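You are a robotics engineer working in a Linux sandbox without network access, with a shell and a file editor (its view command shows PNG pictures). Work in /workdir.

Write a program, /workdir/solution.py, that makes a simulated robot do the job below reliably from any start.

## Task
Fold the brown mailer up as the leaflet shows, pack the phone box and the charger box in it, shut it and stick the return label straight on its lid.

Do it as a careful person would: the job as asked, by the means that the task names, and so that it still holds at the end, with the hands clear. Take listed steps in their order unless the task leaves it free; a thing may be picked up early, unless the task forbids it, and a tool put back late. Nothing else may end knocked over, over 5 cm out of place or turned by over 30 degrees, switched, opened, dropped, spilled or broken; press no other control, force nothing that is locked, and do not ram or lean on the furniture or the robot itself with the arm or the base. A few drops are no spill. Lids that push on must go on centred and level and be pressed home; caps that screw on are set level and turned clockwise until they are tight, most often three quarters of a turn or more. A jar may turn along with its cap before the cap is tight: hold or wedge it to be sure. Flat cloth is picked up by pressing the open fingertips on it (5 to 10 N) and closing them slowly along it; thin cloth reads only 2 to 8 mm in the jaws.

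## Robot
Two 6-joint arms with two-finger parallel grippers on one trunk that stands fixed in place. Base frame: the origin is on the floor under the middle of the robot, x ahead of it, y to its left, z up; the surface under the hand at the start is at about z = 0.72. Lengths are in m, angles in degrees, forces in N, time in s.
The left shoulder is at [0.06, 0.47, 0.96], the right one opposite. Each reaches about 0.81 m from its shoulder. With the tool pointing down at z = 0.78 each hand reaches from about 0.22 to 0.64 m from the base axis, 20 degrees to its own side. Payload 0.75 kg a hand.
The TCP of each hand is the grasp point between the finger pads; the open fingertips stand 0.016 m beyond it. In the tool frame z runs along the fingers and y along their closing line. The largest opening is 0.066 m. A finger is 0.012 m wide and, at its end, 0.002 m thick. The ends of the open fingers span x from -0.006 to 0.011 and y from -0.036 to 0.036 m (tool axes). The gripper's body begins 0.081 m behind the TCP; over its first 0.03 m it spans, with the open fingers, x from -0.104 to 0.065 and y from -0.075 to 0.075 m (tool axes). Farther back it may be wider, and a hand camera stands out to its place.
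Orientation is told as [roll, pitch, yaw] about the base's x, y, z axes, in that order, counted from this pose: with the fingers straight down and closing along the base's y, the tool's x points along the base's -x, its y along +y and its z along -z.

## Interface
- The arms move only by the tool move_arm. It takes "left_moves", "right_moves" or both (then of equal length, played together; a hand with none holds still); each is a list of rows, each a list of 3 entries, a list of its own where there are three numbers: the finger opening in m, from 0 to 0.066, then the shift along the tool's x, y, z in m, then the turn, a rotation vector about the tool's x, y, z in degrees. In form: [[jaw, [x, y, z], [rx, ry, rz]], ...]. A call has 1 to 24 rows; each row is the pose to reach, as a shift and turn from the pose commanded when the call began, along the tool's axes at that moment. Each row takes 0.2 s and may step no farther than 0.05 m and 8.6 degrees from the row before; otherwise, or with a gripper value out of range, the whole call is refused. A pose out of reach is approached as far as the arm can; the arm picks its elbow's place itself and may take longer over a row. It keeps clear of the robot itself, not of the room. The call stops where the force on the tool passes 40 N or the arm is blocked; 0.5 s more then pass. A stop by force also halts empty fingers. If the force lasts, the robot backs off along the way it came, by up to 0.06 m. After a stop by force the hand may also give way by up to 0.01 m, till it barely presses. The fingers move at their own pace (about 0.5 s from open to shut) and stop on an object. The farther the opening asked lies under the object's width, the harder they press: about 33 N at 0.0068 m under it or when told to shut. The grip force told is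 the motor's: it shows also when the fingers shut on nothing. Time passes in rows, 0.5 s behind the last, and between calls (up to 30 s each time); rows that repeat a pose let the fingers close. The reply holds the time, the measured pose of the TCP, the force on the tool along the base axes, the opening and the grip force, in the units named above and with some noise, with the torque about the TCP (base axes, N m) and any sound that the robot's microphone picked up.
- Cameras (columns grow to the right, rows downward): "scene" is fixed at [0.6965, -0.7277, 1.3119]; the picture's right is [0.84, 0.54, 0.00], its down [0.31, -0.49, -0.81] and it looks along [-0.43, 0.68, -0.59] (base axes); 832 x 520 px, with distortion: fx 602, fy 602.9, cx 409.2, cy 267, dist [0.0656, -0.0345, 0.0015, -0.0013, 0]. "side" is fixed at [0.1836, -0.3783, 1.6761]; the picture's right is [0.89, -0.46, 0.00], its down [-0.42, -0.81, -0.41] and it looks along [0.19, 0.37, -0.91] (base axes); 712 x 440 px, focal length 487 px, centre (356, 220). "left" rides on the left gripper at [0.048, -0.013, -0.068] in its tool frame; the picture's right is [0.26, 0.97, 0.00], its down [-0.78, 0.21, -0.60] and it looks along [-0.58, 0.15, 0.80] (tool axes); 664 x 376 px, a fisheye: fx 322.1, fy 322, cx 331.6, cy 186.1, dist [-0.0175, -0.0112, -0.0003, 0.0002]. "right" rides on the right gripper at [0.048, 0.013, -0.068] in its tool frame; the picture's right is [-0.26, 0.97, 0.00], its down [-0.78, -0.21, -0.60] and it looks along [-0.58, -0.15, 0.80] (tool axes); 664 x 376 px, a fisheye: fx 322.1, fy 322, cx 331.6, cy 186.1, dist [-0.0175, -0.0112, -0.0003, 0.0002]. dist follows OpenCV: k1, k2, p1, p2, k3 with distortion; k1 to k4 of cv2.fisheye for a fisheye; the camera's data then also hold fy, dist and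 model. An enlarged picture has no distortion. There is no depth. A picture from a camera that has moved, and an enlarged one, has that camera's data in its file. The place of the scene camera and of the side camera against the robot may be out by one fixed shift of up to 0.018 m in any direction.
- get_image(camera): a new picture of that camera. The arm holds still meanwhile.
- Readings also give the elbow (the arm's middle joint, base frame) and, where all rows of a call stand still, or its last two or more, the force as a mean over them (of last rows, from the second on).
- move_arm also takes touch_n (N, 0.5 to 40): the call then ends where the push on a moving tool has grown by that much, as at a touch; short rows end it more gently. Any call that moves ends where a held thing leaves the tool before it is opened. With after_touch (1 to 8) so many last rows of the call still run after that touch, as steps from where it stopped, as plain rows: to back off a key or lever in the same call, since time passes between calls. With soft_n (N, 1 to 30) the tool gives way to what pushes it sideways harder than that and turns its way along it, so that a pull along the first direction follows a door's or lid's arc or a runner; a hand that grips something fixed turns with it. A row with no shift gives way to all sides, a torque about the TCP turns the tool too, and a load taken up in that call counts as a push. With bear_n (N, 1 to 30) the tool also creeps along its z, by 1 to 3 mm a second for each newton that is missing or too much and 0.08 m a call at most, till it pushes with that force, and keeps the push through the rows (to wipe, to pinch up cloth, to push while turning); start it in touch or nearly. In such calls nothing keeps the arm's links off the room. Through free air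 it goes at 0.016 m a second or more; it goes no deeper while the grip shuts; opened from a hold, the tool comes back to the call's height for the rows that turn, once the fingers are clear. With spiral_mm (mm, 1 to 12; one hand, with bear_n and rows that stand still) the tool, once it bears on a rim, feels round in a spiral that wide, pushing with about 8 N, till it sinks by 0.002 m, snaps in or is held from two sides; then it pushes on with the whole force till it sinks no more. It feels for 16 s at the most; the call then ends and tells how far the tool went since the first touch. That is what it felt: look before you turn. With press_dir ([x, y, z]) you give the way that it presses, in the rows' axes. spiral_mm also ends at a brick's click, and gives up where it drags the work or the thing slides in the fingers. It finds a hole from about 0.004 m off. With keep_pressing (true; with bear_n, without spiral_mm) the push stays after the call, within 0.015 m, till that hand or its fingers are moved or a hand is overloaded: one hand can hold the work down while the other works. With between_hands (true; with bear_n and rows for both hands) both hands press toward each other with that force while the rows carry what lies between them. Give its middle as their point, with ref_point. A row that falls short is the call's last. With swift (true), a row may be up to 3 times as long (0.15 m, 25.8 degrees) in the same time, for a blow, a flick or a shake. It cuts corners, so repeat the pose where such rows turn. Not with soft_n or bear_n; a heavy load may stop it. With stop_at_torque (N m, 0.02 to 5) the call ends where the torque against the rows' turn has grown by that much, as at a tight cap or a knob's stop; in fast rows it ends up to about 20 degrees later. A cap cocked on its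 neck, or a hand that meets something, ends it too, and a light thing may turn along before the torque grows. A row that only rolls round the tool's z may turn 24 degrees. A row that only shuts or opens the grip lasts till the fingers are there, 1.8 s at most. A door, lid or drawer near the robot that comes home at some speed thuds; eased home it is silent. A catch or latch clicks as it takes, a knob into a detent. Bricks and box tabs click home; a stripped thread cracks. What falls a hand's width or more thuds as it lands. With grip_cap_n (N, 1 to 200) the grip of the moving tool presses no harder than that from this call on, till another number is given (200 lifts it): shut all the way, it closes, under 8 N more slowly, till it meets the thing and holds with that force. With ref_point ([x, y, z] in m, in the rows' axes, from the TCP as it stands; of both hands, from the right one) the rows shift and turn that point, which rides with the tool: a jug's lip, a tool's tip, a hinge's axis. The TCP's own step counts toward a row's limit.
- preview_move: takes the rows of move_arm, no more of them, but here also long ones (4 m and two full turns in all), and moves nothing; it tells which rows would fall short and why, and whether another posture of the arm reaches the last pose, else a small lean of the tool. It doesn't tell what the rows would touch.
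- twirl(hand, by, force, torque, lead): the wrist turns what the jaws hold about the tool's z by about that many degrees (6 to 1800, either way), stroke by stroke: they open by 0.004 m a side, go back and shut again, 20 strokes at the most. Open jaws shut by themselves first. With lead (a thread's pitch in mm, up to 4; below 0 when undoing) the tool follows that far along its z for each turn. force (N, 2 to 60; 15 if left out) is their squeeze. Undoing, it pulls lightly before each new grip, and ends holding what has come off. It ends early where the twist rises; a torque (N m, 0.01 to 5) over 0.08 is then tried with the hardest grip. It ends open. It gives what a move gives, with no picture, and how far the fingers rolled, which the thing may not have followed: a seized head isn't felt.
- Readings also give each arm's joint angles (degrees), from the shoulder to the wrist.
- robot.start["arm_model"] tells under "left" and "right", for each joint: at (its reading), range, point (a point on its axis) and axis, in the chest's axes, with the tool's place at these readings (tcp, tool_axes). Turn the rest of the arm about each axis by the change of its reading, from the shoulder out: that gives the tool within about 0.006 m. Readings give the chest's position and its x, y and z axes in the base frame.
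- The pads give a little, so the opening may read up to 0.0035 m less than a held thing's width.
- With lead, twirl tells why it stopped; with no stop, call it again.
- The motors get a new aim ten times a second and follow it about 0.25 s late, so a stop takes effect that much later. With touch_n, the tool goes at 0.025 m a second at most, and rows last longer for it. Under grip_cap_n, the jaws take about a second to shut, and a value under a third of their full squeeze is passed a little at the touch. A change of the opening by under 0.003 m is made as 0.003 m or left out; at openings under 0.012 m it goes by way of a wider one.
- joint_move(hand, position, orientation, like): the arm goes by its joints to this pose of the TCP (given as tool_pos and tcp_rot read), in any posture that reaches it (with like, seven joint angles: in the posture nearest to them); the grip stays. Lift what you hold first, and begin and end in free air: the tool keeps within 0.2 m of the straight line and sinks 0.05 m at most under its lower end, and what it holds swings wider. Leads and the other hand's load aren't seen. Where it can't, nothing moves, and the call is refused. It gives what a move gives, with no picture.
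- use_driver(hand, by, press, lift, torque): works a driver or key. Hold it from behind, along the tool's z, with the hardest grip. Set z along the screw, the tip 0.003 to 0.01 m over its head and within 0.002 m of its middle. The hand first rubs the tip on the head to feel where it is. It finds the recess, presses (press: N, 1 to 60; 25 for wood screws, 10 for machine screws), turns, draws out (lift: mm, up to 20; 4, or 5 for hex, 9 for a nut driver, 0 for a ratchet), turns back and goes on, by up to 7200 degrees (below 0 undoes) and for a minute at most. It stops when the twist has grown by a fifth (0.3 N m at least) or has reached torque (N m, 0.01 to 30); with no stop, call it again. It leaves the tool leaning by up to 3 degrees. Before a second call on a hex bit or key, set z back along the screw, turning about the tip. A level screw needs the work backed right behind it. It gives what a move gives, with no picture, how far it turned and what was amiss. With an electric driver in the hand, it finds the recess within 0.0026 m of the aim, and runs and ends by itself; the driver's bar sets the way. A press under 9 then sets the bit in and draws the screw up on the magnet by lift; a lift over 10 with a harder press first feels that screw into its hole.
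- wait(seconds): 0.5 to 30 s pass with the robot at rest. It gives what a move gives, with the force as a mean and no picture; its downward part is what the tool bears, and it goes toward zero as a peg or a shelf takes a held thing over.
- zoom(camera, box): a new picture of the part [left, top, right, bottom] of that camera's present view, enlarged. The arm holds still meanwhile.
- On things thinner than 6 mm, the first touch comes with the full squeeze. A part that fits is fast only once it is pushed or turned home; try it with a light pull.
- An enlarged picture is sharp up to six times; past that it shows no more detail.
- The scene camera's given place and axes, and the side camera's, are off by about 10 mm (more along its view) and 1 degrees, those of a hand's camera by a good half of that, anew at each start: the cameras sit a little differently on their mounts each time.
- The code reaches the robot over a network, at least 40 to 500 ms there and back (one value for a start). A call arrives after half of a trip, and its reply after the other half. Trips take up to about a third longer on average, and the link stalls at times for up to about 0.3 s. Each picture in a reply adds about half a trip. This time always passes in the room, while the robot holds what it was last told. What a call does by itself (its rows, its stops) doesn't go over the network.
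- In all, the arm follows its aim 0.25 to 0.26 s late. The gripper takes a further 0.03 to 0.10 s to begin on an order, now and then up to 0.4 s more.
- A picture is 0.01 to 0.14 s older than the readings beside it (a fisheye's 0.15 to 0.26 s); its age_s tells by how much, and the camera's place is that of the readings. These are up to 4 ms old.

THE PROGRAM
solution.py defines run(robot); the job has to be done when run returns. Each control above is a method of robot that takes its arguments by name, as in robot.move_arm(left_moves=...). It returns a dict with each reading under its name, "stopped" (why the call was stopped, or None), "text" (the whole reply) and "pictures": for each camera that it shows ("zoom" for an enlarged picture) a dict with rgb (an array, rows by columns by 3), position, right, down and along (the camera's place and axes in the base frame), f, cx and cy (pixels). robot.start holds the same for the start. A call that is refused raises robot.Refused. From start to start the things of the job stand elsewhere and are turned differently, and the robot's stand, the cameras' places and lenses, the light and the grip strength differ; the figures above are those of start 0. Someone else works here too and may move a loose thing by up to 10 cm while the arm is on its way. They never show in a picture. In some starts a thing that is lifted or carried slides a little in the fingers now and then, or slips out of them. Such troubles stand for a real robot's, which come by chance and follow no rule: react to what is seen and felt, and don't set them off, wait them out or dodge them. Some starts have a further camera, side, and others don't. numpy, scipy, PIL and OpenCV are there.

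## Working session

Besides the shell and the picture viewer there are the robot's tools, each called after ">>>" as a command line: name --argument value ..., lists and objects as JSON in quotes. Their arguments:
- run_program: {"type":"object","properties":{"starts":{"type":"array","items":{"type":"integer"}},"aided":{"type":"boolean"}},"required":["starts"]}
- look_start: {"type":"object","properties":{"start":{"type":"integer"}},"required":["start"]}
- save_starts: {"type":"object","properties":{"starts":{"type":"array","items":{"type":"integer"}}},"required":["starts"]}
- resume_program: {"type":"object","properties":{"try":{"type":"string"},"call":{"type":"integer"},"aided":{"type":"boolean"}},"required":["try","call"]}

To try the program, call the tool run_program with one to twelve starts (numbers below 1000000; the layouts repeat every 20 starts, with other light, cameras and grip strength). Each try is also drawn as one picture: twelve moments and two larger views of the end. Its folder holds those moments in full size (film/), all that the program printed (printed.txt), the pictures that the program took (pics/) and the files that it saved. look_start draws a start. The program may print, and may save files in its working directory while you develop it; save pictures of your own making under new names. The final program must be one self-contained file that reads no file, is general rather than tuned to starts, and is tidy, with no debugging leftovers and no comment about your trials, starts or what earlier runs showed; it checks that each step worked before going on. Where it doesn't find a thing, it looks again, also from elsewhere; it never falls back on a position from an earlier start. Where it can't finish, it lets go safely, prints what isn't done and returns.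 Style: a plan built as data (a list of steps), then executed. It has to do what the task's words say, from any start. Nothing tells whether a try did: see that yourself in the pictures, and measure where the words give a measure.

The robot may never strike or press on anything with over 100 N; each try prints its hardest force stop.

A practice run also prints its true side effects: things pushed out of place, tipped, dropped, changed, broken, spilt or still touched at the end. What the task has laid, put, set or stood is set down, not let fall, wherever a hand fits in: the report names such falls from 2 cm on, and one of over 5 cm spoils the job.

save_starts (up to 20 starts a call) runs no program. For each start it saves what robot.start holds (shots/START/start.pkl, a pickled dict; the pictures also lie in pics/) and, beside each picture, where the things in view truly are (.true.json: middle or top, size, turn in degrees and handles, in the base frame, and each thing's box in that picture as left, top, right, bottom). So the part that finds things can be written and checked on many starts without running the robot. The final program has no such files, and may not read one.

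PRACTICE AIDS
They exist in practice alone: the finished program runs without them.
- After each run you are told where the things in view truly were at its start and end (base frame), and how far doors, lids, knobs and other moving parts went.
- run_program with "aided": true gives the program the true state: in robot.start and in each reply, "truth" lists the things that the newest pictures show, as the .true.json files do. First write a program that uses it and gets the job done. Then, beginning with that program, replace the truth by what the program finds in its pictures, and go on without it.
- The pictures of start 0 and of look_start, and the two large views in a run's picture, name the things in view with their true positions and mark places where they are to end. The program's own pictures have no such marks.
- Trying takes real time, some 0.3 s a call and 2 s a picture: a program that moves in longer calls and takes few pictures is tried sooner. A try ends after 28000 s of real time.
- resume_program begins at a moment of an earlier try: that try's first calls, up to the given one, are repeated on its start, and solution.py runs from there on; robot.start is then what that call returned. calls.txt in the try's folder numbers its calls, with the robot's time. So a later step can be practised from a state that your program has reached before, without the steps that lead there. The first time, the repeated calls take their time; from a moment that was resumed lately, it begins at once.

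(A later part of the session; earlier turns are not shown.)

```bash
cd /workdir/src; cat h_job.py
```

```text
# ---------------------------------------------------------------- the job

TAG = {1: 'L', -1: 'R'}
ROLLED = {'outer': 89.5, 'top': 90, 'inner': 89.5, 'front_ear': 89.5, 'back_ear': 89.5}
PACKED_TOP = {'phone': 0.021, 'charger': 0.039}
LID_TOP = 0.061
FINISH = (0.39, 0.)                         # where the mailer lies best once its walls stand
FINISHING = wing_stroke() + mirrored(show_stroke(Hold(0, 0, 0), False) + stick_stroke(Hold(0, 0, 0)))
SURE = 0.7                                  # the likeness from which a thing counts as seen
SEARCH = ((0.45, 0.25), (0.33, 0.33), (0.56, 0.3), (0.54, 0.1), (0.3, 0.12), (0.42, -0.05))
Grasp = namedtuple('Grasp', 'cost frame R put')


class Job:
    """What is known of the table, and the steps of the work."""

    def __init__(self, robot):
        self.robot, self.drive = robot, Driver(robot)
        self.arms = self.drive.arms
        self.box, self.angles, self.locked = planar(0.31, 0, 0), dict.fromkeys(HINGES, 0.), set()
        self.things, self.bounds, self.achieved, self.expected = {}, None, set(), {}

    # Looking.

    def lookout(self, side, rise=0):
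        x, y, yaw = xy_yaw(self.box)
        frame = planar(np.clip(x, 0.31, 0.44), np.clip(y, -0.16, 0.16), np.clip(yaw, -0.2, 0.2))
        self.drive.perform(move('turn', LOOKOUT.but((0, 0, rise)), flip=False), side, frame)

    def both_views(self):
        for side in TAG:
            self.lookout(side)
        return self.drive.photos(*self.arms.values())

    def look(self, **expected):
        """See where the mailer and the loose boxes lie and how the mailer is folded. Returns the views."""
        free = [name for name in HINGES if name not in self.locked]
        expected = {name: angle for name, angle in expected.items() if name in free}
        for _ in range(3):
            views, before = self.both_views(), self.box
            tracker = Tracker(views, self.box, self.angles, expected,
                              [name for name in free if name in expected or abs(self.angles[name]) > 3])
            x = tracker.follow()
            if tracker.misfit(x) > 0.015:
                box, angles = tracker.unpack(x)
                tracker = Tracker(views, self.box, self.angles, expected, free)
                x = tracker.search(np.r_[xy_yaw(box), [angles[name] for name in free]])
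            self.box, angles = tracker.unpack(x)
            if tracker.misfit(x) < 0.05:
                self.angles = angles
                if apart(self.box, before)[0] < 0.04:
                    self.notice(views)
                    return views
        raise Trouble('the mailer does not look as it should')

    def note(self, name, T):
        self.things[name] = Thing(T, SIZES[name])
        if name == 'label':
            self.things['feeder'] = Thing(T @ pose([0.043, 0, 0]), (0.118, 0.12, 0.075))

    def notice(self, views):
        """Keep track of the boxes that are still to be packed."""
        for name in PACKED_TOP.keys() - self.achieved:
            likeness, T = best_spot(views, name, TABLE + SIZES[name][2], (0.45, 0.25), 0.3)
            if likeness > SURE and not self.inside(T):
                self.note(name, T)

    def inside(self, T):
        return (np.abs((inv(self.box) @ T)[:2, 3]) < (0.05, 0.085)).all()

    def peer(self, side, point, z):
        """A view of a point from high above."""
        out = (np.r_[point, 0] - shoulder(side)) * (1, 1, 0)
        height = TABLE + 0.235 - z
        tips = shoulder(side) * (1, 1, 0) + unit(out) * np.clip(norm(out) - 0.6 * height, 0.2, 0.47) + (z + height) * UP
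        arm = self.arms[side]
        self.drive.swing(arm, Aim(at_tip(tips, rz(np.arctan2(out[1], out[0])) @ DOWN), 0.066, np.zeros(3)))
        return self.drive.photos(arm)[0]

    def find(self, name):
        """Look for a thing where it was last seen, and then all over its side of the table."""
        side, z = -1 if name == 'label' else 1, TABLE + SIZES[name][2]
        hints = [self.things[name].pose[:2, 3]] if name in self.things else []
        self.lookout(side, 65)
        for hint in hints + [np.multiply(point, (1, side)) for point in SEARCH]:
            for _ in range(2):
                likeness, T = spot(self.peer(side, hint, z), name, z, hint, 0.22)
                if likeness < SURE or self.inside(T):
                    break
                if norm(T[:2, 3] - hint) < 0.03:
                    self.note(name, T)
                    return self.lookout(side, 65)
                hint = T[:2, 3]
        self.lookout(side, 65)
        raise Trouble(f'the {name} is not to be seen')

    # Making room and working.

    def make_room(self, options, ideal, fee=25, handicap=6, errand=None, **folds):
        """Lay the mailer where one of the (stroke, side) options has room, and return its index."""
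        def plan(things):
            planner = Planner(self.arms, things, self.bounds, errand)
            return planner, planner.best(sweeps, tows, xy_yaw(self.box), np.r_[ideal, 0], fee, handicap)

        def obstacle(cost):
            """A loose box that is worth sliding out of the way, and the shift."""
            for name in sorted(PACKED_TOP.keys() & self.things.keys()):
                planner, choice = plan([thing for other, thing in self.things.items() if other != name])
                needs, now = [(sweeps[choice.option], choice.place)], xy_yaw(self.box)
                if choice.tow is not None:
                    needs += [(tows[choice.tow], place) for place in np.linspace(now, choice.place, 5)]
                extra, shift = planner.parking(self.things[name], Sweep([], 1, self.angles), now, needs)
                if choice.cost + extra + 25 < cost:
                    return name, shift

        sweeps = [Sweep(stroke, side, self.angles, {**self.angles, **folds}) for stroke, side in options]
        holds = tow_options(self.angles)
        tows = [Sweep(stroke, side, self.angles) for stroke, side in holds]
        for fee in (fee, fee + 25, fee + 50, fee + 80, np.inf):
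            choice = plan(list(self.things.values()))[1]
            if choice.cost > 70 and errand is None and fee < np.inf and (found := obstacle(choice.cost)):
                self.slide(*found)
                self.look()
                choice = plan(list(self.things.values()))[1]
            if choice.tow is None:
                return choice.option
            goal = planar(*choice.place, self.box[2, 3])
            self.drive.perform(*holds[choice.tow], self.box, goal)
            self.box = goal
            self.look()

    def effort(self, stroke, side, frame):
        """The cost of a stroke away from the mailer, as to reach, the robot's stand and the table."""
        sweep, place = Sweep(stroke, side), xy_yaw(frame)
        return 4 * shortfall(sweep.leeway(place, self.arms), 7) + 3 * shortfall(sweep.margins(place[None], self.bounds)[0, 0], 8)

    @staticmethod
    def errand(stroke, side, frame):
        return apply(frame, Sweep(stroke, side).points / 1e3)

    def slide(self, name, shift):
        """Slide a box over the table with the left hand."""
        self.find(name)
        T = self.things[name].pose
        frames = [planar(*T[:2, 3], azimuth) for azimuth in (self.outward(name), 0)]
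        options = [(slope, slide_stroke(slope, shift @ frame[:3, :3] * 1e3), frame)
                   for frame in frames for slope in range(-60, 41, 10)]
        _, stroke, frame = min(options, key=lambda key: self.effort(key[1], 1, key[2]) + abs(key[0] + 20) / 10)
        if self.locked:
            self.make_room([([], 1)], FINISH, errand=self.errand(stroke, 1, frame))
        self.drive.perform(stroke, 1, frame)
        self.note(name, pose(shift) @ T)
        self.find(name)

    def work(self, stroke, side, **expected):
        """Play a stroke, and look at what it has done."""
        self.expected = expected
        self.drive.perform(stroke, side, self.box)
        return self.look(**expected)

    def folded(self, **least):
        return all(self.angles[name] >= angle for name, angle in least.items())

    def rolled(self, side):
        outer, top, inner = (self.angles[name + TAG[side]] for name in ('outer', 'top', 'inner'))
        return outer > 80 and top + inner > 155

    def back_off(self, let_go=True):
        """Draw both hands out of the work."""
        for arm in sorted(self.arms.values(), key=lambda arm: norm(arm.row.aim.push)):
            for _ in range(3):
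                T, jaw = arm.pose(), arm.row.aim.jaw
                arm.relax()
                if apply(T, TIP)[2] > TABLE + 0.11:
                    break
                if let_go and arm.grip > 3 and arm.width > 0.001:
                    jaw = min(0.066, arm.width + 0.012)
                back = pose(-0.05 * T[:3, 2]) @ T
                above = pose(UP * max(0, TABLE + 0.14 - apply(back, TIP)[2])) @ back
                for poses, options in (([pose(0.002 * UP) @ T], {'hold': 2, 'grip_cap_n': 200}), ([back, above], {})):
                    aims = [Aim(X, jaw, np.zeros(3)) for X in poses]
                    self.drive.attempt(self.drive.move, {arm: aims}, step=15, **options)

    # The steps.

    def survey(self):
        """Find the flat blank, and calibrate the arms and their cameras on it."""
        for arm in self.arms.values():
            arm.calibration = np.zeros(21)
            arm.stay(0.066)
        views = self.both_views()
        self.box, share = find_blank(views)
        if share < 0.5:
            self.box, share = find_blank(views + [View(self.robot.get_image(camera='scene')['pictures']['scene'])])
        views = []
        for side, arm in self.arms.items():
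            for T in survey_poses(side, self.box[1, 3]):
                self.drive.move({arm: [Aim(T, 0.066, np.zeros(3))]}, step=45, turn=8)
                views += self.drive.photos(arm)
            self.lookout(side)
        for least in (0, 5):
            sightings = [(view, seen) for view in views if (seen := sight_blank(view, self.box)) is not None]
            if not sightings or min(sum(view.arm is arm for view, _ in sightings) for arm in self.arms.values()) < least:
                raise Trouble('the blank is not where it was first seen')
            self.box, misses = calibrate(self.arms, sightings, self.box)
        fitted = self.box
        for arm in self.arms.values():
            arm.stay(0.066)
        self.look()
        if np.percentile(misses, 80) > 0.002 or apart(fitted, self.box)[0] > 0.004:
            raise Trouble('the views of the blank do not agree')
        self.achieved.add('survey')

    def find_things(self):
        for name in SIZES.keys() - self.things.keys():
            self.find(name)
        blank = apply(self.box, card_points({}) / 1e3)
        self.bounds = Bounds(min(RIGHT_Y, self.things['label'].pose[1, 3] - 0.015),
                             max(blank[:, 1].max(), *(thing.rim()[:, 1].max() for thing in self.things.values())),
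                             max(PLATFORM_X, blank[:, 0].min()) + 0.03)

    def raise_wall(self, wall):
        ears = {side: f'{wall}_ear{TAG[side]}' for side in TAG}
        if self.angles[wall] > 35:
            pinch = []
            takes = [(take_standing_wall(wall, self.angles[wall], self.angles[ears[side]]), side) for side in TAG]
        else:
            pinch = pinch_stroke(82 if wall == 'back' else -80, 146.5)
            turns = (10, -8) if wall == 'back' else (-10,)
            takes = [(take_flat_wall(wall, turn), side) for side in TAG for turn in turns]
        options = [(pinch + wall_stroke(wall, *take), side) for take, side in takes]
        take, side = takes[self.make_room(options, (0.32, 0.04), **{wall: 150})]
        if pinch:
            self.work(pinch, side, **{ears[side]: 12})
            if self.angles[ears[side]] < 6:
                raise Trouble('the ear has not come up')
        self.work(wall_stroke(wall, *take), side, **{wall: 86, ears[side]: -3, ears[-side]: -10})

    def loosen_side(self, side):
        stroke = pinch_stroke(-20, 220.2, 36, 180)
        self.make_room([(stroke, side)], (0.35, 0.04 * side))
        self.work(stroke, side, **{'inner' + TAG[side]: 11})

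    def fold_ears(self, side):
        def stroke(walls):
            sweeps = (ear_stroke(wall, self.angles[wall], self.angles[ears[wall]]) for wall in walls)
            return held(sum(sweeps, []), HOLD_BASE, 20)

        ears = {wall: f'{wall}_ear{TAG[side]}' for wall in ('back', 'front')}
        walls = [wall for wall, ear in ears.items() if self.angles[ear] < 76]
        choices = [(walls, side_stroke() + seat_stroke())] * (side > 0) + [(walls, []), (walls[:1], [])]
        options = [(stroke(walls) + ahead, side) for walls, ahead in choices]
        walls = choices[self.make_room(options, (0.355, 0.03 * side), handicap=35)][0]
        self.work(stroke(walls), side, **{ears[wall]: 86 for wall in walls})

    def roll_side(self, side):
        tag, clicks = TAG[side], self.drive.clicks
        rolled = {name + tag: angle for name, angle in ROLLED.items()}
        if not self.rolled(side):
            if not self.folded(**{'front_ear' + tag: 60, 'back_ear' + tag: 60}):
                self.fold_ears(side)
            creased = self.angles['outer' + tag] > 25 and self.angles['top' + tag] + self.angles['inner' + tag] > 50
            roll = held(side_stroke(creased), HOLD_BASE, 20)
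            self.make_room([(roll + seat_stroke(), side)], (0.355, 0.03 * side), 70 if side > 0 else 25)
            self.work(roll, side, **rolled)
        for force in (25, 32):
            if not self.rolled(side):
                raise Trouble('the inner wall has not stayed down')
            self.work(seat_stroke(force), side, **rolled)
            if self.drive.clicks >= clicks + 2:
                break
        if self.rolled(side):
            if self.locked:
                rolled.update(front=89.3, back=89.3)
            self.angles.update(rolled)
            self.locked.update(rolled)

    def outward(self, name):
        """The direction (radians) in which a thing lies from the left shoulder."""
        return np.arctan2(*(self.things[name].pose[:3, 3] - shoulder(1))[1::-1])

    def grasps(self, name):
        """Ways to take a box, leaning as far as reach demands."""
        (x, y, yaw), azimuth = xy_yaw(self.things[name].pose), self.outward(name)
        to_read = inv(self.arms[1].error(self.arms[1].q))
        for quarter, put in enumerate(PUTS[name]):
            frame = planar(x, y, azimuth + (yaw + (quarter + 1) * np.pi / 2 - azimuth) % np.pi - np.pi / 2)
            toward = np.sign(frame[:3, :3].T @ rz(azimuth) @ (0, -1, 0))
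            for pitch, roll in product(range(0, 13, 4), (0, 4, 8)):
                R = ry(rad(pitch) * toward[1]) @ rx(rad(roll) * toward[0]) @ DOWN
                spare = min(leeway(postures(1, to_read @ frame @ way.pose(1))[0]) for way in pick_ways(R))
                yield Grasp(4 * shortfall(spare, 5) + 0.5 * pitch + roll + 6 * quarter, frame, R,
                            put.but(R=put.R @ ry(-rad(pitch) * toward[1])))

    def grasp(self, name):
        return min(self.grasps(name), key=lambda grasp: grasp.cost)

    def draw_near(self, name):
        """Bring a box within easy reach of the left hand, and clear of the robot's stand."""
        for _ in range(3):
            x = self.things[name].pose[0, 3]
            if x < 0.265:
                self.slide(name, np.array([0.3 - x, 0, 0]))
            elif self.grasp(name).cost > 32:
                self.slide(name, rz(self.outward(name)) @ (-0.07, 0, 0))

    def bypass(self, grasp):
        """The waypoint, in a grasp's frame, by which the hand keeps clear of the mailer's wing."""
        above, to_box = pick_ways(grasp.R)[0], inv(self.box) @ grasp.frame
        return above.but(to_box[1, :3] * max(0, BYPASS - apply(to_box, above.p / 1e3)[1] * 1e3))

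    def sight_box(self, name):
        """Bring the left hand over a box, and return the grasp for where it lies now."""
        grasp = self.grasp(name)
        beside, above = self.bypass(grasp), pick_ways(grasp.R)[0]
        self.drive.perform(move('turn', beside, flip=False) + move('go', above), 1, grasp.frame)
        likeness, T = spot(self.drive.photos(self.arms[1])[0], name, TABLE + SIZES[name][2], grasp.frame[:2, 3], 0.06)
        if likeness < 0.6 or apart(T, self.things[name].pose)[0] > 0.02:
            self.drive.perform(move('go', beside), 1, grasp.frame)
            self.find(name)
            raise Trouble(f'the {name} box has moved')
        self.note(name, T)
        return self.grasp(name)

    def is_packed(self, name, views):
        likeness, T = best_spot(views, name, self.box[2, 3] + PACKED_TOP[name], self.box[:2, 3], 0.1)
        return likeness > (0.5 if name == 'phone' else 0.65) and self.inside(T)

    def put_back(self, grasp):
        """If the left hand still holds a box, set it down where it was taken from."""
        arm = self.arms[1]
        if arm.width > 0.03 and arm.grip > 5:
            self.back_off(let_go=False)
            gap = BYPASS / 1e3 - apply(inv(self.box) @ arm.pose(), TIP)[1]
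            self.drive.move({arm: [Aim(pose(self.box[:3, 1] * max(gap, 0)) @ arm.pose(), 0, np.zeros(3))]})
            self.drive.perform(return_stroke(grasp.R, self.bypass(grasp)), 1, grasp.frame)

    def pack(self, name):
        if not self.is_packed(name, self.look()):
            self.draw_near(name)
            grasp = self.grasp(name)
            errand = self.errand(pick_stroke(grasp.R, grasp.put.jaw), 1, grasp.frame)
            self.make_room([(put_stroke(grasp.put) + FINISHING, 1)], FINISH, errand=errand)
            grasp = self.sight_box(name)
            fetch = pick_stroke(grasp.R, grasp.put.jaw) + move('go', self.bypass(grasp).but(grip=0))
            try:
                self.drive.perform(fetch, 1, grasp.frame)
                self.drive.perform(put_stroke(grasp.put), 1, self.box)
            except (Trouble, self.robot.Refused):
                self.put_back(grasp)
                raise
            if not self.is_packed(name, self.look()) and self.drive.attempt(self.find, name):
                raise Trouble(f'the {name} box lies outside the mailer')
        self.achieved.add(name)
        del self.things[name]

    def wings_in(self):
        return self.folded(lid=36, wingL=72, wingR=72)

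    def fold_wings(self):
        self.make_room([(FINISHING, 1)], FINISH)
        stroke = wing_stroke(*(self.angles[name] for name in ('lid', 'wingL', 'wingR')))
        self.work(stroke, 1, lid=65, wingL=88, wingR=88)

    def crease_tuck(self):
        def stroke():
            return crease_stroke(self.angles['lid'], self.angles['tuck'])

        if not self.wings_in():
            self.fold_wings()
        if not self.wings_in():
            raise Trouble('the wings have not stayed in')
        self.make_room([(held(stroke() + tuck_stroke(), HOLD_WALL, 20), 1)], FINISH)
        self.work(held(stroke(), HOLD_WALL, 20), 1, lid=46, tuck=59)

    def tuck_in(self):
        if self.angles['lid'] > 54 or not self.wings_in():
            self.crease_tuck()
        self.work(held(tuck_stroke(), HOLD_WALL, 20), 1, lid=78, tuck=99)

    def shut_lid(self):
        self.work(shut_stroke(), 1, lid=91, tuck=88)

    def label_skew(self, views):
        """The angle (degrees) by which the label lies askew on the lid; None if it is not there."""
        likeness, T = best_spot(views, 'stuck label', self.box[2, 3] + LID_TOP, self.box[:2, 3], 0.08)
        return (deg(xy_yaw(inv(self.box) @ T)[2]) + 90) % 180 - 90 if likeness > 0.55 else None

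    def sight_label(self, hold):
        """See with the left hand's camera how the right hand really holds the label."""
        hand = self.arms[-1].pose()
        normal = hand[:3, 1] * np.sign(hand[2, 1])
        between_fingers = pose(apply(hand, TIP), np.c_[hand[:3, 2], np.cross(normal, hand[:3, 2]), normal])
        level, view = planar(0.4, 0, 0), self.drive.photos(self.arms[1])[0]
        view.as_read, view.arm = level @ inv(between_fingers) @ view.pose(), None
        middle = apply(level, rz(-rad(hold.turn)) @ (LABEL_END - hold.u, hold.v, 0) / 1e3)
        likeness, T = spot(view, 'label', TABLE, middle, 0.03)
        if likeness > 0.45:
            u, v, turn = xy_yaw(inv(T) @ level) * (1e3, 1e3, deg(1))
            if abs(turn - hold.turn) < 30:
                return Hold(turn, u + LABEL_END, -v)
        return hold

    def lay_label(self):
        def cost(hold, slope, flip):
            stroke = peel_stroke(hold, slope, flip)
            return (self.effort(stroke, -1, frame) + 3 * shortfall(Sweep(stroke, -1).points[:, 2].min(), 30)
                    + 0.3 * hold.turn + abs(slope - 22))

        self.find('label')
        frame = planar(*xy_yaw(self.things['label'].pose))
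        holds = [Hold(turn, 0, turn / 4.5) for turn in range(0, 91, 15)]
        hold, slope, flip = min(product(holds, (16, 22, 28, 34), (False, True)), key=lambda key: cost(*key))
        peel, shows = peel_stroke(hold, slope, flip), [show_stroke(hold, flip) for flip in (False, True)]
        options = [(show + stick_stroke(hold) + smooth_stroke(), -1) for show in shows]
        show = shows[self.make_room(options, FINISH, errand=self.errand(peel, -1, frame))]
        self.drive.perform(peel, -1, frame)
        self.drive.perform(show, -1, self.box)
        return self.work(stick_stroke(self.sight_label(hold)), -1)

    def stick_label(self):
        if self.label_skew(self.look()) is None and self.label_skew(self.lay_label()) is None:
            raise Trouble('the label is not on the lid')
        skew = self.label_skew(self.work(smooth_stroke(), -1))
        if skew is None:
            raise Trouble('the label has not stayed on the lid')
        if abs(skew) > 5:
            print(f'The label lies {abs(skew):.0f} degrees askew.')
        self.achieved.add('label')

    def carry_out(self, step):
        """Try a step until it is done, and tell whether it is."""
        for _ in range(step.tries):
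            if step.done(self):
                break
            self.expected = {}
            try:
                step.act(self, *step.arguments)
            except (Trouble, self.robot.Refused) as trouble:
                print(f'While trying to {step.title}: {trouble}')
                self.back_off()
                if 'survey' in self.achieved:
                    self.drive.attempt(self.look, **self.expected)
        return step.done(self)


Step = namedtuple('Step', 'title act arguments done tries', defaults=(5,))
PLAN = [
    Step('find the mailer', Job.survey, (), lambda job: 'survey' in job.achieved),
    Step('find the boxes and the label', Job.find_things, (), lambda job: job.bounds is not None, 2),
    Step('raise the front wall', Job.raise_wall, ('front',), lambda job: job.folded(front=79)),
    Step('raise the back wall', Job.raise_wall, ('back',), lambda job: job.folded(back=78)),
    Step('loosen the left side', Job.loosen_side, (1,), lambda job: job.folded(innerL=6)),
    Step('loosen the right side', Job.loosen_side, (-1,), lambda job: job.folded(innerR=6)),
    Step('fold the right ears in', Job.fold_ears, (-1,), lambda job: job.folded(front_earR=76, back_earR=76), 6),
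    Step('fold the left ears in', Job.fold_ears, (1,), lambda job: job.folded(front_earL=76, back_earL=76), 6),
    Step('roll the left side over', Job.roll_side, (1,), lambda job: 'topL' in job.locked),
    Step('roll the right side over', Job.roll_side, (-1,), lambda job: 'topR' in job.locked),
    Step('pack the phone box', Job.pack, ('phone',), lambda job: 'phone' in job.achieved, 6),
    Step('pack the charger box', Job.pack, ('charger',), lambda job: 'charger' in job.achieved, 6),
    Step('fold the wings in', Job.fold_wings, (), lambda job: job.folded(lid=45, wingL=76, wingR=76)),
    Step('crease the tuck flap', Job.crease_tuck, (), lambda job: job.folded(tuck=45)),
    Step('tuck the flap in', Job.tuck_in, (), lambda job: job.folded(lid=67, tuck=80)),
    Step('shut the lid', Job.shut_lid, (), lambda job: job.folded(lid=86, tuck=60), 3),
    Step('stick the label on', Job.stick_label, (), lambda job: 'label' in job.achieved, 3),
]


def run(robot):
    job = Job(robot)
    for k, step in enumerate(PLAN):
        if not job.carry_out(step):
            job.back_off()
            print('Not done: ' + '; '.join(step.title for step in PLAN[k:]) + '.')
            return
    print('The mailer is folded, packed, shut and labelled.')
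```

```bash
cd /workdir/src; cat a_math.py b_arms.py c_model.py
```

```text
"""Fold the brown mailer, pack both boxes in it, shut it and stick the return label on.

The job is a list of steps (PLAN). A step is carried out by strokes, which are lists of hand
moves in the mailer's frame, and is checked with the hand cameras before the next one begins.
Lengths are in metres in the base frame and in millimetres in the mailer's frame, where u runs
from the front wall to the lid, v to the left and z up.
"""
import re
from collections import namedtuple
from itertools import product

import cv2
import numpy as np
from scipy.optimize import least_squares
from scipy.spatial import cKDTree

TABLE = 0.72
SIDES = {'left': 1, 'right': -1}
UP = np.array([0., 0., 1.])
DOWN = np.diag([-1., 1., -1.])              # the tool pointing down, closing along y
TIP = np.array([0.0025, 0., 0.016])         # the fingertips in the tool frame
norm, rad, deg = np.linalg.norm, np.radians, np.degrees


class Trouble(Exception):
    """Something went wrong that another attempt may mend."""


# ---------------------------------------------------------------- geometry

def unit(v):
    return np.asarray(v, float) / norm(v)


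def rot(vector):
    return cv2.Rodrigues(np.asarray(vector, float))[0]


def rotvec(R):
    w = np.array([R[2, 1] - R[1, 2], R[0, 2] - R[2, 0], R[1, 0] - R[0, 1]]) / 2
    s, c = norm(w), (np.trace(R) - 1) / 2
    if s < 1e-6 and c < 0:
        return cv2.Rodrigues(np.ascontiguousarray(R))[0].ravel()
    return w * (np.arctan2(s, c) / s if s > 1e-9 else 1)


def rx(a):
    c, s = np.cos(a), np.sin(a)
    return np.array([[1, 0, 0], [0, c, -s], [0, s, c]])


def ry(a):
    c, s = np.cos(a), np.sin(a)
    return np.array([[c, 0, s], [0, 1, 0], [-s, 0, c]])


def rz(a):
    c, s = np.cos(a), np.sin(a)
    return np.array([[c, -s, 0], [s, c, 0], [0, 0, 1]])


def pose(p, R=np.eye(3)):
    T = np.eye(4)
    T[:3, :3], T[:3, 3] = R, p
    return T


def inv(T):
    return pose(-T[:3, :3].T @ T[:3, 3], T[:3, :3].T)


def apply(T, points):
    return np.asarray(points) @ T[:3, :3].T + T[:3, 3]


def twist(x):
    return pose(x[:3], rot(x[3:6]))


def blend(A, B, t):
    turn = rotvec(A[:3, :3].T @ B[:3, :3])
    return pose(A[:3, 3] + t * (B[:3, 3] - A[:3, 3]), A[:3, :3] @ rot(t * turn))


def apart(A, B):
    """Distance and angle (degrees) between two poses."""
    return norm(A[:3, 3] - B[:3, 3]), deg(norm(rotvec(A[:3, :3].T @ B[:3, :3])))


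def planar(x, y, yaw, z=TABLE):
    return pose([x, y, z], rz(yaw))


def xy_yaw(T):
    return np.array([T[0, 3], T[1, 3], np.arctan2(T[1, 0] - T[0, 1], T[0, 0] + T[1, 1])])


def at_tip(p, R, offset=TIP):
    """The tool pose that puts the fingertips at p."""
    return pose(np.asarray(p) - R @ offset, R)


def lean(u=0, v=0, spin=0):
    """A hand leaning toward +v, then toward +u. At spin 0 it closes along v, camera toward -u."""
    return ry(rad(u)) @ rx(-rad(v)) @ rz(rad(spin)) @ DOWN


def tool(wrist, closing):
    """A hand whose wrist lies in one direction and whose fingers close along the other."""
    z = -unit(wrist)
    y = unit(closing - z * (z @ closing))
    return np.c_[np.cross(y, z), y, z]


# ---------------------------------------------------------------- arm kinematics

LIMITS = rad([[-175, 175], [-104, 70], [2, 178], [-175, 175], [-105, 126], [-175, 175]])
UPPER_ARM, FOREARM, WRIST = np.array([0.0596, 0, 0.3]), 0.3, 0.1997
STIFFNESS = np.array([60., 245., 220., 12., 37., 12.])      # N m per radian
FRICTION = rad([0.25, 0.67, 0.45, 0.15, 0.12, 0.3])         # how far each joint trails its aim


def shoulder(side):
    return np.array([0.06, 0.47 * side, 0.96])


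def links(side, q):
    """The tool pose, and a point and the axis of each joint."""
    S, R1 = shoulder(side), rz(-side * q[0])
    R2 = R1 @ ry(q[1])
    R3 = R2 @ ry(q[2])
    R4 = R3 @ rz(-side * q[3])
    R = R4 @ ry(q[4]) @ rz(-side * q[5])
    elbow = S + R2 @ UPPER_ARM
    wrist = elbow + R3[:, 2] * FOREARM
    axes = [-side * UP, R1[:, 1], R1[:, 1], -side * R3[:, 2], R4[:, 1], -side * R[:, 2]]
    points = [S, S, elbow, wrist, wrist, wrist]
    return pose(wrist + R[:, 2] * WRIST, R), np.array(points), np.array(axes)


def fk(side, q):
    return links(side, q)[0]


def jacobian(side, q, offset):
    T, points, axes = links(side, q)
    return np.cross(axes, apply(T, offset) - points).T


def gravity(side, q):
    """The torque of the arm's weight on each joint."""
    T, P, A = links(side, q)
    centres = np.array([(P[1] + P[2]) / 2, (P[2] + P[4]) / 2, apply(T, [0, 0, -0.11])])
    mass = np.array([[1, 1, 1]] * 2 + [[0, 1, 1]] + [[0, 0, 1]] * 3) * [0.8, 0.9, 0.9]
    arm = centres[None] - P[:, None]
    return -9.81 * (mass * (arm[..., 1] * A[:, :1] - arm[..., 0] * A[:, 1:2])).sum(1)


def sag(side, q):
    return rad([0, 0.14, 0.14, 0, 0.1, 0]) * gravity(side, q)


def postures(side, T):
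    """Joint angles for a pose, with the wrist bent the usual way and flipped."""
    d = T[:3, 3] - T[:3, 2] * WRIST - shoulder(side)
    azimuth, upper = np.arctan2(d[1], d[0]), norm(UPPER_ARM)
    crook = np.arctan2(UPPER_ARM[0], UPPER_ARM[2])
    bend = np.arccos(np.clip((d @ d - upper ** 2 - FOREARM ** 2) / (2 * upper * FOREARM), -1, 1))
    lift = (np.arctan2(np.hypot(d[0], d[1]), d[2]) - crook
            - np.arctan2(FOREARM * np.sin(bend), upper + FOREARM * np.cos(bend)))
    M = (rz(azimuth) @ ry(lift + bend + crook)).T @ T[:3, :3]
    return [np.array([-side * azimuth, lift, bend + crook,
                      -side * np.arctan2(s * M[1, 2], s * M[0, 2]),
                      s * np.arccos(np.clip(M[2, 2], -1, 1)),
                      -side * np.arctan2(s * M[2, 1], -s * M[2, 0])]) for s in (1, -1)]


def ik(side, T, near):
    """The joint angles for a pose that lie nearest to the given ones."""
    both = postures(side, T)
    for q in both:
        q[[3, 5]] += 2 * np.pi * np.round((near - q)[[3, 5]] / (2 * np.pi))
    return min(both, key=lambda q: norm(q - near))


def leeway(q):
    """Degrees left before a joint's limit, the stretched elbow or the straight wrist."""
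    gaps = deg(np.minimum(q - LIMITS[:, 0], LIMITS[:, 1] - q)) + [0, 0, 0, 7, 0, 5]
    return min(gaps.min(), deg(q[2]) - 22, deg(abs(q[4])) - 5)


# ---------------------------------------------------------------- cameras

def camera_pose(camera):
    u, _, v = np.linalg.svd(np.array([camera['right'], camera['down'], camera['along']]).T)
    return pose(camera['position'], u @ v)


def project(camera, T, points):
    """Pixels of base-frame points, with the camera at pose T."""
    d, k = (np.asarray(points) - T[:3, 3]) @ T[:3, :3], camera.get('dist')
    if camera.get('model') == 'fisheye':
        r = np.hypot(d[..., 0], d[..., 1]) + 1e-12
        t = np.minimum(np.arctan2(r, d[..., 2]), 1.6)
        gain = t * np.polyval([*k[3::-1], 1], t * t) / r
        x, y = d[..., 0] * gain, d[..., 1] * gain
    else:
        x, y = (d[..., i] / np.maximum(d[..., 2], 1e-4) for i in (0, 1))
        if k is not None:
            r2 = np.minimum(x * x + y * y, 1.5)
            gain = np.polyval([k[4], k[1], k[0], 1], r2)
            x, y = (x * gain + 2 * k[2] * x * y + k[3] * (r2 + 2 * x * x),
                    y * gain + k[2] * (r2 + 2 * y * y) + 2 * k[3] * x * y)
    return np.stack([x * camera['f'] + camera['cx'], y * camera.get('fy', camera['f']) + camera['cy']], -1)


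def sample(image, pixels):
    x, y = (np.float32(pixels[..., i]) for i in (0, 1))
    return cv2.remap(image, x, y, cv2.INTER_LINEAR, borderMode=cv2.BORDER_REPLICATE)


# ---------------------------------------------------------------- driving the arms

Aim = namedtuple('Aim', 'pose jaw push')
Row = namedtuple('Row', 'command aim q')


class Arm:
    """One arm: its readings, its calibration and what it was last told."""

    def __init__(self, name):
        self.name, self.side = name, SIDES[name]
        self.calibration = np.zeros(21)     # camera mount, joint offsets, give under weight, shoulder mount
        self.trailing, self.trim, self.rise, self.contact = np.zeros(6), np.zeros(6), 0, TIP
        self.read = self.q = self.width = self.grip = self.row = None

    def update(self, reply):
        roll, pitch, yaw = rad(reply[self.name + '_tcp_rot'])
        self.read = pose(reply[self.name + '_tool_pos'], rz(yaw) @ ry(pitch) @ rx(roll) @ DOWN)
        self.q = rad(reply[self.name + '_joint angles'])[[0, 1, 3, 4, 5, 6]]
        self.width, self.grip = reply[self.name + '_gripper_width'], reply[self.name + '_grasp_force']

    def error(self, q, calibration=None):
        """What takes a pose as read to the true pose."""
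        c = self.calibration if calibration is None else calibration
        offsets, mount = c[6:12].copy(), pose(shoulder(self.side))
        offsets[[1, 2, 4]] += c[12:15] * gravity(self.side, q)[[1, 2, 4]]
        return mount @ twist(c[15:]) @ inv(mount) @ fk(self.side, q + offsets) @ inv(fk(self.side, q))

    def pose(self):
        return self.error(self.q) @ self.read

    def miss(self):
        """From the fingertips to where they are meant to be."""
        return apply(self.row.aim.pose, self.contact) - apply(self.pose(), self.contact)

    def relax(self):
        self.trim, self.rise = np.zeros(6), 0

    def nudge(self):
        """Lean each joint's command a little harder against its friction, toward the aim."""
        miss = self.row.q - ik(self.side, self.read, self.q)
        miss = np.clip(miss, -0.015, 0.015) * (np.abs(miss) > rad(0.06))
        trailing = np.where(miss * self.trailing < 0, 0.5 * np.sign(miss), self.trailing) + 0.9 * miss / FRICTION
        self.trailing = np.clip(trailing, -1, 1)
        self.trim = self.trim + (trailing - self.trailing) * FRICTION

    def stay(self, jaw):
        """Take the present pose as the commanded one."""
        self.row = Row(self.read, Aim(self.pose(), jaw, np.zeros(3)), self.q)

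    def solve(self, T, near):
        """Joint angles for a true pose. At a limit of the wrist, the fingertips still get there."""
        q = ik(self.side, T, near)
        for _ in range(2):
            target = inv(self.error(q)) @ T
            q = ik(self.side, target, q)
        allowed = np.clip(q, LIMITS[:, 0] + 0.02, LIMITS[:, 1] - 0.02)
        if np.abs(allowed - q)[3:].max() > rad(15) or q[1] > LIMITS[1, 1] + rad(6) or q[2] < rad(12):
            raise Trouble(f'a pose is out of the {self.name} arm\'s reach')
        if (allowed != q)[3:].any():
            q[3:] = allowed[3:]
            for _ in range(3):
                miss = apply(target, self.contact) - apply(fk(self.side, q), self.contact)
                q[:3] += np.linalg.solve(jacobian(self.side, q, self.contact)[:, :3], miss)
        return q

    def plan(self, aim, before):
        """The row for an aim, allowing for the joints' sag, friction and give."""
        q = self.solve(aim.pose, before)
        self.trailing = np.clip(self.trailing + (q - before) / rad(0.15), -1, 1)
        give = jacobian(self.side, q, self.contact).T @ aim.push / STIFFNESS
        return Row(fk(self.side, q - sag(self.side, q) + FRICTION * self.trailing + self.trim + give), aim, q)


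def between(a, b, t):
    return Aim(blend(a.pose, b.pose, t), a.jaw + t * (b.jaw - a.jaw), a.push + t * (b.push - a.push))


class Driver:
    """Moves the arms through true poses."""

    def __init__(self, robot):
        self.robot, self.clicks = robot, 0
        self.arms = {side: Arm(name) for name, side in SIDES.items()}
        self.take(robot.wait(seconds=0.5))
        for arm in self.arms.values():
            arm.stay(arm.width)

    def take(self, reply):
        for arm in self.arms.values():
            arm.update(reply)
        self.clicks += str(reply.get('heard')).count('click')
        return reply

    def move(self, ways, step=30, turn=7, hold=0, **options):
        """Lead each arm through its list of aims, by at most step mm and turn degrees a row."""
        rows = {arm: [arm.row] for arm in ways}
        for aims in zip(*ways.values()):
            legs = [(arm, rows[arm][-1].aim, aim) for arm, aim in zip(ways, aims)]
            count = int(np.ceil(max(max(*np.divide(apart(a.pose, b.pose), (step / 1e3, turn)),
                                        norm(b.push - a.push) / 4, 1) for _, a, b in legs) - 1e-6))
            for arm, a, b in legs:
                for t in np.arange(1, count + 1) / count:
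                    rows[arm].append(arm.plan(between(a, b, t), rows[arm][-1].q))
        queue = list(zip(*rows.values()))[1:]
        queue += queue[-1:] * hold
        for _ in range(12):
            queue = self.send(list(ways), queue, options)
            if not queue:
                return
        raise Trouble('an arm is kept from its way')

    def send(self, arms, queue, options):
        """Play one call's worth of rows and return those that are left.

        The rows go on after a grip has slid off, or after a jolt to the hand that holds the work down.
        """
        i, last = 0, [arm.row for arm in arms]
        while i < min(len(queue), 24):
            if any(max(np.divide(apart(a.command, b.command), (0.049, 8.4))) > 1 for a, b in zip(last, queue[i])):
                queue.insert(i, [b._replace(command=blend(a.command, b.command, 0.5)) for a, b in zip(last, queue[i])])
            else:
                i, last = i + 1, queue[i]
        moves = {}
        for k, arm in enumerate(arms):
            steps = [(rows[k].aim.jaw, inv(arm.row.command) @ rows[k].command) for rows in queue[:i]]
            moves[arm.name + '_moves'] = [[float(np.clip(jaw, 0, 0.066)), T[:3, 3].tolist(),
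                                           deg(rotvec(T[:3, :3])).tolist()] for jaw, T in steps]
        reply = self.take(self.robot.move_arm(**moves, **options))
        stopped = str(reply['stopped'] or '')
        short = re.findall(r'(\w+) hand out of reach.*?row (\d+).*?short by ([\d.]+)', reply['text'])
        i = min(map(int, [i, *re.findall(r'row (\d+)', stopped)[:1], *(row for _, row, _ in short)]))
        for arm, row in zip(arms, queue[i - 1]):
            arm.row = row
            for _, _, distance in (entry for entry in short if entry[0] == arm.name):
                arm.stay(row.aim.jaw)
                if float(distance) > 0.03:
                    raise Trouble(f'the {arm.name} arm falls short')
        if not stopped:
            return queue[i:]
        holders = [(arm, arm.row.aim) for arm in self.arms.values() if arm not in arms and arm.row.aim.push.any()]
        self.halt()
        for arm, aim in holders:
            self.move({arm: [aim._replace(push=0.85 * aim.push)]})
        if 'held thing' in stopped or any(arm.name in stopped for arm, _ in holders):
            return queue[i - 1:]
        raise Trouble(stopped)

    def halt(self):
        """After a stop both arms stand where they are."""
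        for arm in self.arms.values():
            arm.stay(arm.row.aim.jaw)

    @staticmethod
    def attempt(action, *arguments, **options):
        """Tell whether an action ran to its end."""
        try:
            action(*arguments, **options)
        except Trouble:
            return False
        return True

    def settle(self, arms):
        """Trim the commands until the fingertips are where they are meant to be."""
        for _ in range(6):
            off = [arm for arm in arms if norm(arm.miss()) > 0.0012]
            if not off:
                return
            for arm in off:
                arm.nudge()
            self.move({arm: [arm.row.aim] for arm in off}, hold=1)

    def swing(self, arm, aim, flip=False):
        """Go to an aim by the joints, with the wrist bent the usual way or flipped."""
        arm.relax()
        if abs(aim.jaw - arm.row.aim.jaw) > 0.002:
            self.move({arm: [arm.row.aim._replace(jaw=aim.jaw)]})
        if self.by_joints(arm, aim, flip):
            return
        aside = pose([0, 0.08 * arm.side, 0.07])
        self.move({arm: [arm.row.aim._replace(pose=aside @ arm.row.aim.pose)]})
        if not self.by_joints(arm, aim._replace(pose=aside @ aim.pose), flip):
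            raise Trouble(f'the {arm.name} arm finds no way to a pose')
        self.move({arm: [aim]})

    def by_joints(self, arm, aim, flip):
        row = arm.plan(aim, postures(arm.side, aim.pose)[flip])
        trailing, M = np.sign(row.q - arm.q), row.command[:3, :3] @ DOWN
        angles = [np.arctan2(M[2, 1], M[2, 2]), -np.arcsin(M[2, 0]), np.arctan2(M[1, 0], M[0, 0])]
        try:
            reply = self.take(self.robot.joint_move(
                hand=arm.name, position=row.command[:3, 3].tolist(), orientation=deg(angles).tolist(),
                like=np.insert(deg(row.q), 2, 0).tolist()))
        except self.robot.Refused:
            return False
        arm.row, arm.trailing = row, trailing
        if reply['stopped']:
            self.halt()
            if 'held thing' not in reply['stopped']:
                raise Trouble(reply['stopped'])
        return not reply['stopped']

    def wait(self, seconds):
        self.take(self.robot.wait(seconds=seconds))

    def photos(self, *arms):
        """Views of these hands' cameras, once the arms have come to rest."""
        self.wait(0.6)
        return [View(self.robot.get_image(camera=arm.name)['pictures'][arm.name], arm) for arm in arms]

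    # The verbs of a stroke.

    def perform(self, stroke, side, frame, goal=None):
        """Play a stroke in a frame. A tow takes that frame to the goal."""
        for who, verb, ways, options in stroke:
            arms = [self.arms[w * side] for w in who]
            if verb == 'tow':
                self.tow(arms, frame, goal, **options)
                frame = goal
            else:
                getattr(self, 'do_' + verb)(arms, frame, *ways, **options)

    @staticmethod
    def aim(arm, frame, way):
        arm.contact = way.offset(arm.side)
        push = frame[:3, :3] @ np.multiply(way.push, (1, arm.side, 1))
        return Aim(pose(arm.rise * UP) @ frame @ way.pose(arm.side), way.grip / 1e3, push)

    def tow(self, arms, start, goal, squeeze=0, down=0, **options):
        """Carry the hands along with a frame while they press toward each other and downward."""
        ways, rest = {}, {}
        for arm, other in zip(arms, arms[::-1]):
            aim = arm.row.aim
            gap = (apply(other.row.aim.pose, TIP) - apply(aim.pose, TIP)) * (1, 1, 0)
            push = aim.push + squeeze * gap / (norm(gap) + 1e-9) - down * UP
            shifts = [blend(start, goal, t / 6) @ inv(start) for t in range(7)]
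            ways[arm] = [Aim(D @ aim.pose, aim.jaw, D[:3, :3] @ push) for D in shifts]
            rest[arm] = [ways[arm][-1]._replace(push=aim.push)]
        self.move(ways, hold=1, **options)
        self.move(rest, hold=1)

    def do_go(self, arms, frame, *ways, **options):
        self.move({arm: [self.aim(arm, frame, way) for way in ways] for arm in arms}, **options)

    def do_turn(self, arms, frame, way, flip):
        for arm in arms:
            self.swing(arm, self.aim(arm, frame, way), flip)

    def do_settle(self, arms, _):
        self.settle(arms)

    def do_relax(self, arms, _):
        for arm in arms:
            arm.relax()

    def do_ground(self, arms, _):
        """Count heights from the surface that the fingertips now bear on."""
        for arm in arms:
            arm.rise = np.clip(arm.rise - arm.miss()[2], -0.004, 0.004)

    def do_dwell(self, _, __, seconds):
        self.wait(seconds)

    def do_feel(self, arms, _, least, most):
        for arm in arms:
            if not least <= arm.width * 1e3 <= most:
                raise Trouble(f'the {arm.name} hand does not hold what it should')

    def do_arrive(self, arms, _, within):
        for arm in arms:
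            if norm(arm.miss()) * 1e3 > within:
                raise Trouble(f'something is in the {arm.name} hand\'s way')

    def do_rock(self, arms, frame, *ways, width):
        """Work a wall between the fingers until it is no thicker than width."""
        for _ in range(3):
            if arms[0].width * 1e3 > width:
                for way in ways:
                    self.do_go(arms, frame, way, turn=3, hold=2)

    def do_pinch(self, arms, frame, first, *ways):
        self.do_go(arms, frame, first.but(grip=first.jaw - 5, push=first.push), hold=3, grip_cap_n=7)
        extra = np.clip(arms[0].width * 1e3 - first.jaw, -5, 5)
        ways = [way.but(jaw=way.jaw + extra, grip=way.jaw + extra - 5, push=way.push) for way in ways]
        self.do_go(arms, frame, *ways, turn=8, hold=1)
        self.do_go(arms, frame, ways[-1].but((0, 0, 2)), hold=1)


# ---------------------------------------------------------------- the mailer

CARD = 2.8
Panel = namedtuple('Panel', 'parent hinge axis outline')


def cut_blank():
    """The panels of the flat blank, each after its parent."""
    def whole(half):
        return half + [(u, -v) for u, v in half[::-1]]

    notch = [(-104.2, 1), (-105.5, 5.5), (-109.2, 9.3), (-114.7, 11.2)]
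    tuck = [(225.1, 82.5), (255.5, 82.5), (264.2, 80.9), (271.3, 76), (276.1, 69.1), (277.9, 61)]
    ear = [(59.6, 94.9), (112.9, 94.9), (111, 121.9), (97.1, 146.5), (63.7, 146.5), (59.6, 142.7)]
    wing = [(117.8, 87.2), (218.6, 87.2), (200.7, 136.7), (164.2, 136.7), (153, 130.4),
            (138.5, 120.4), (128.1, 110.5), (122, 102.3), (118.6, 94.6)]
    outer = [(56.5, 98.2), (57.8, 104), (57.8, 157.3)]
    top = [(53.6, 157.3), (53.4, 164.1)]
    inner = [(53.4, 164.1), (50.5, 220.2), (41, 220.2), (38.2, 222.9), (20.7, 222.9), (18.2, 220.2)]
    outer, top, inner = (p + [(-u, v) for u, v in p[::-1]] for p in (outer, top, inner))
    panels = {'base': (None, (0, 0), (0, 0), whole([(-56.5, 98.2), (56.5, 98.2)])),
              'front': ('base', (-56.5, 0), (0, 1), whole(notch + [(-114.7, 94.9), (-56.5, 94.9)])),
              'back': ('base', (56.5, 0), (0, -1), whole([(56.5, 94.9), (115.3, 94.9)])),
              'lid': ('back', (115.3, 0), (0, -1), whole([(115.3, 87.2), (225.1, 87.2)])),
              'tuck': ('lid', (225.1, 0), (0, -1), whole(tuck))}
    for tag, side in (('L', 1), ('R', -1)):
        for name, parent, hinge, outline in (
                ('front_ear', 'front', 94.9, [(-u, v) for u, v in ear]),
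                ('back_ear', 'back', 94.9, ear), ('wing', 'lid', 87.2, wing),
                ('outer', 'base', 98.2, outer), ('top', 'outer' + tag, 157.3, top),
                ('inner', 'top' + tag, 164.1, inner)):
            panels[name + tag] = (parent, (0, side * hinge), (side, 0), np.multiply(outline, (1, side)))
    return {name: Panel(parent, np.r_[hinge, 0.], np.r_[axis, 0.], np.array(outline, float))
            for name, (parent, hinge, axis, outline) in panels.items()}


PANELS = cut_blank()
SLOTS = [np.array([(17.6, 89.2), (41.4, 89.2), (41.4, 93.7), (17.6, 93.7)]) * (a, b)
         for a in (1, -1) for b in (1, -1)]


def fold(angles):
    """For each panel, the pose that takes the flat blank's mid-plane to the mailer's frame."""
    frames = {'base': pose([0, 0, CARD / 2])}
    for name, panel in PANELS.items():
        if panel.parent:
            R = rot(panel.axis * rad(angles.get(name, 0.)))
            frames[name] = frames[panel.parent] @ pose(panel.hinge - R @ panel.hinge, R)
    return frames


def along(outline, step, phase=0.5):
    """Points along a closed outline, and the outward normal at each."""
    points, normals = [], []
    turning = np.sign(cv2.contourArea(np.float32(outline), oriented=True))
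    for a, b in zip(outline, np.roll(outline, -1, 0)):
        count = max(1, round(norm(b - a) / step))
        points += [a + (b - a) * (i + phase) / count for i in range(count)]
        normals += [turning * unit(b - a)[::-1] * (1, -1)] * count
    return tuple(np.c_[p, np.zeros(len(p))] for p in (points, normals))
```

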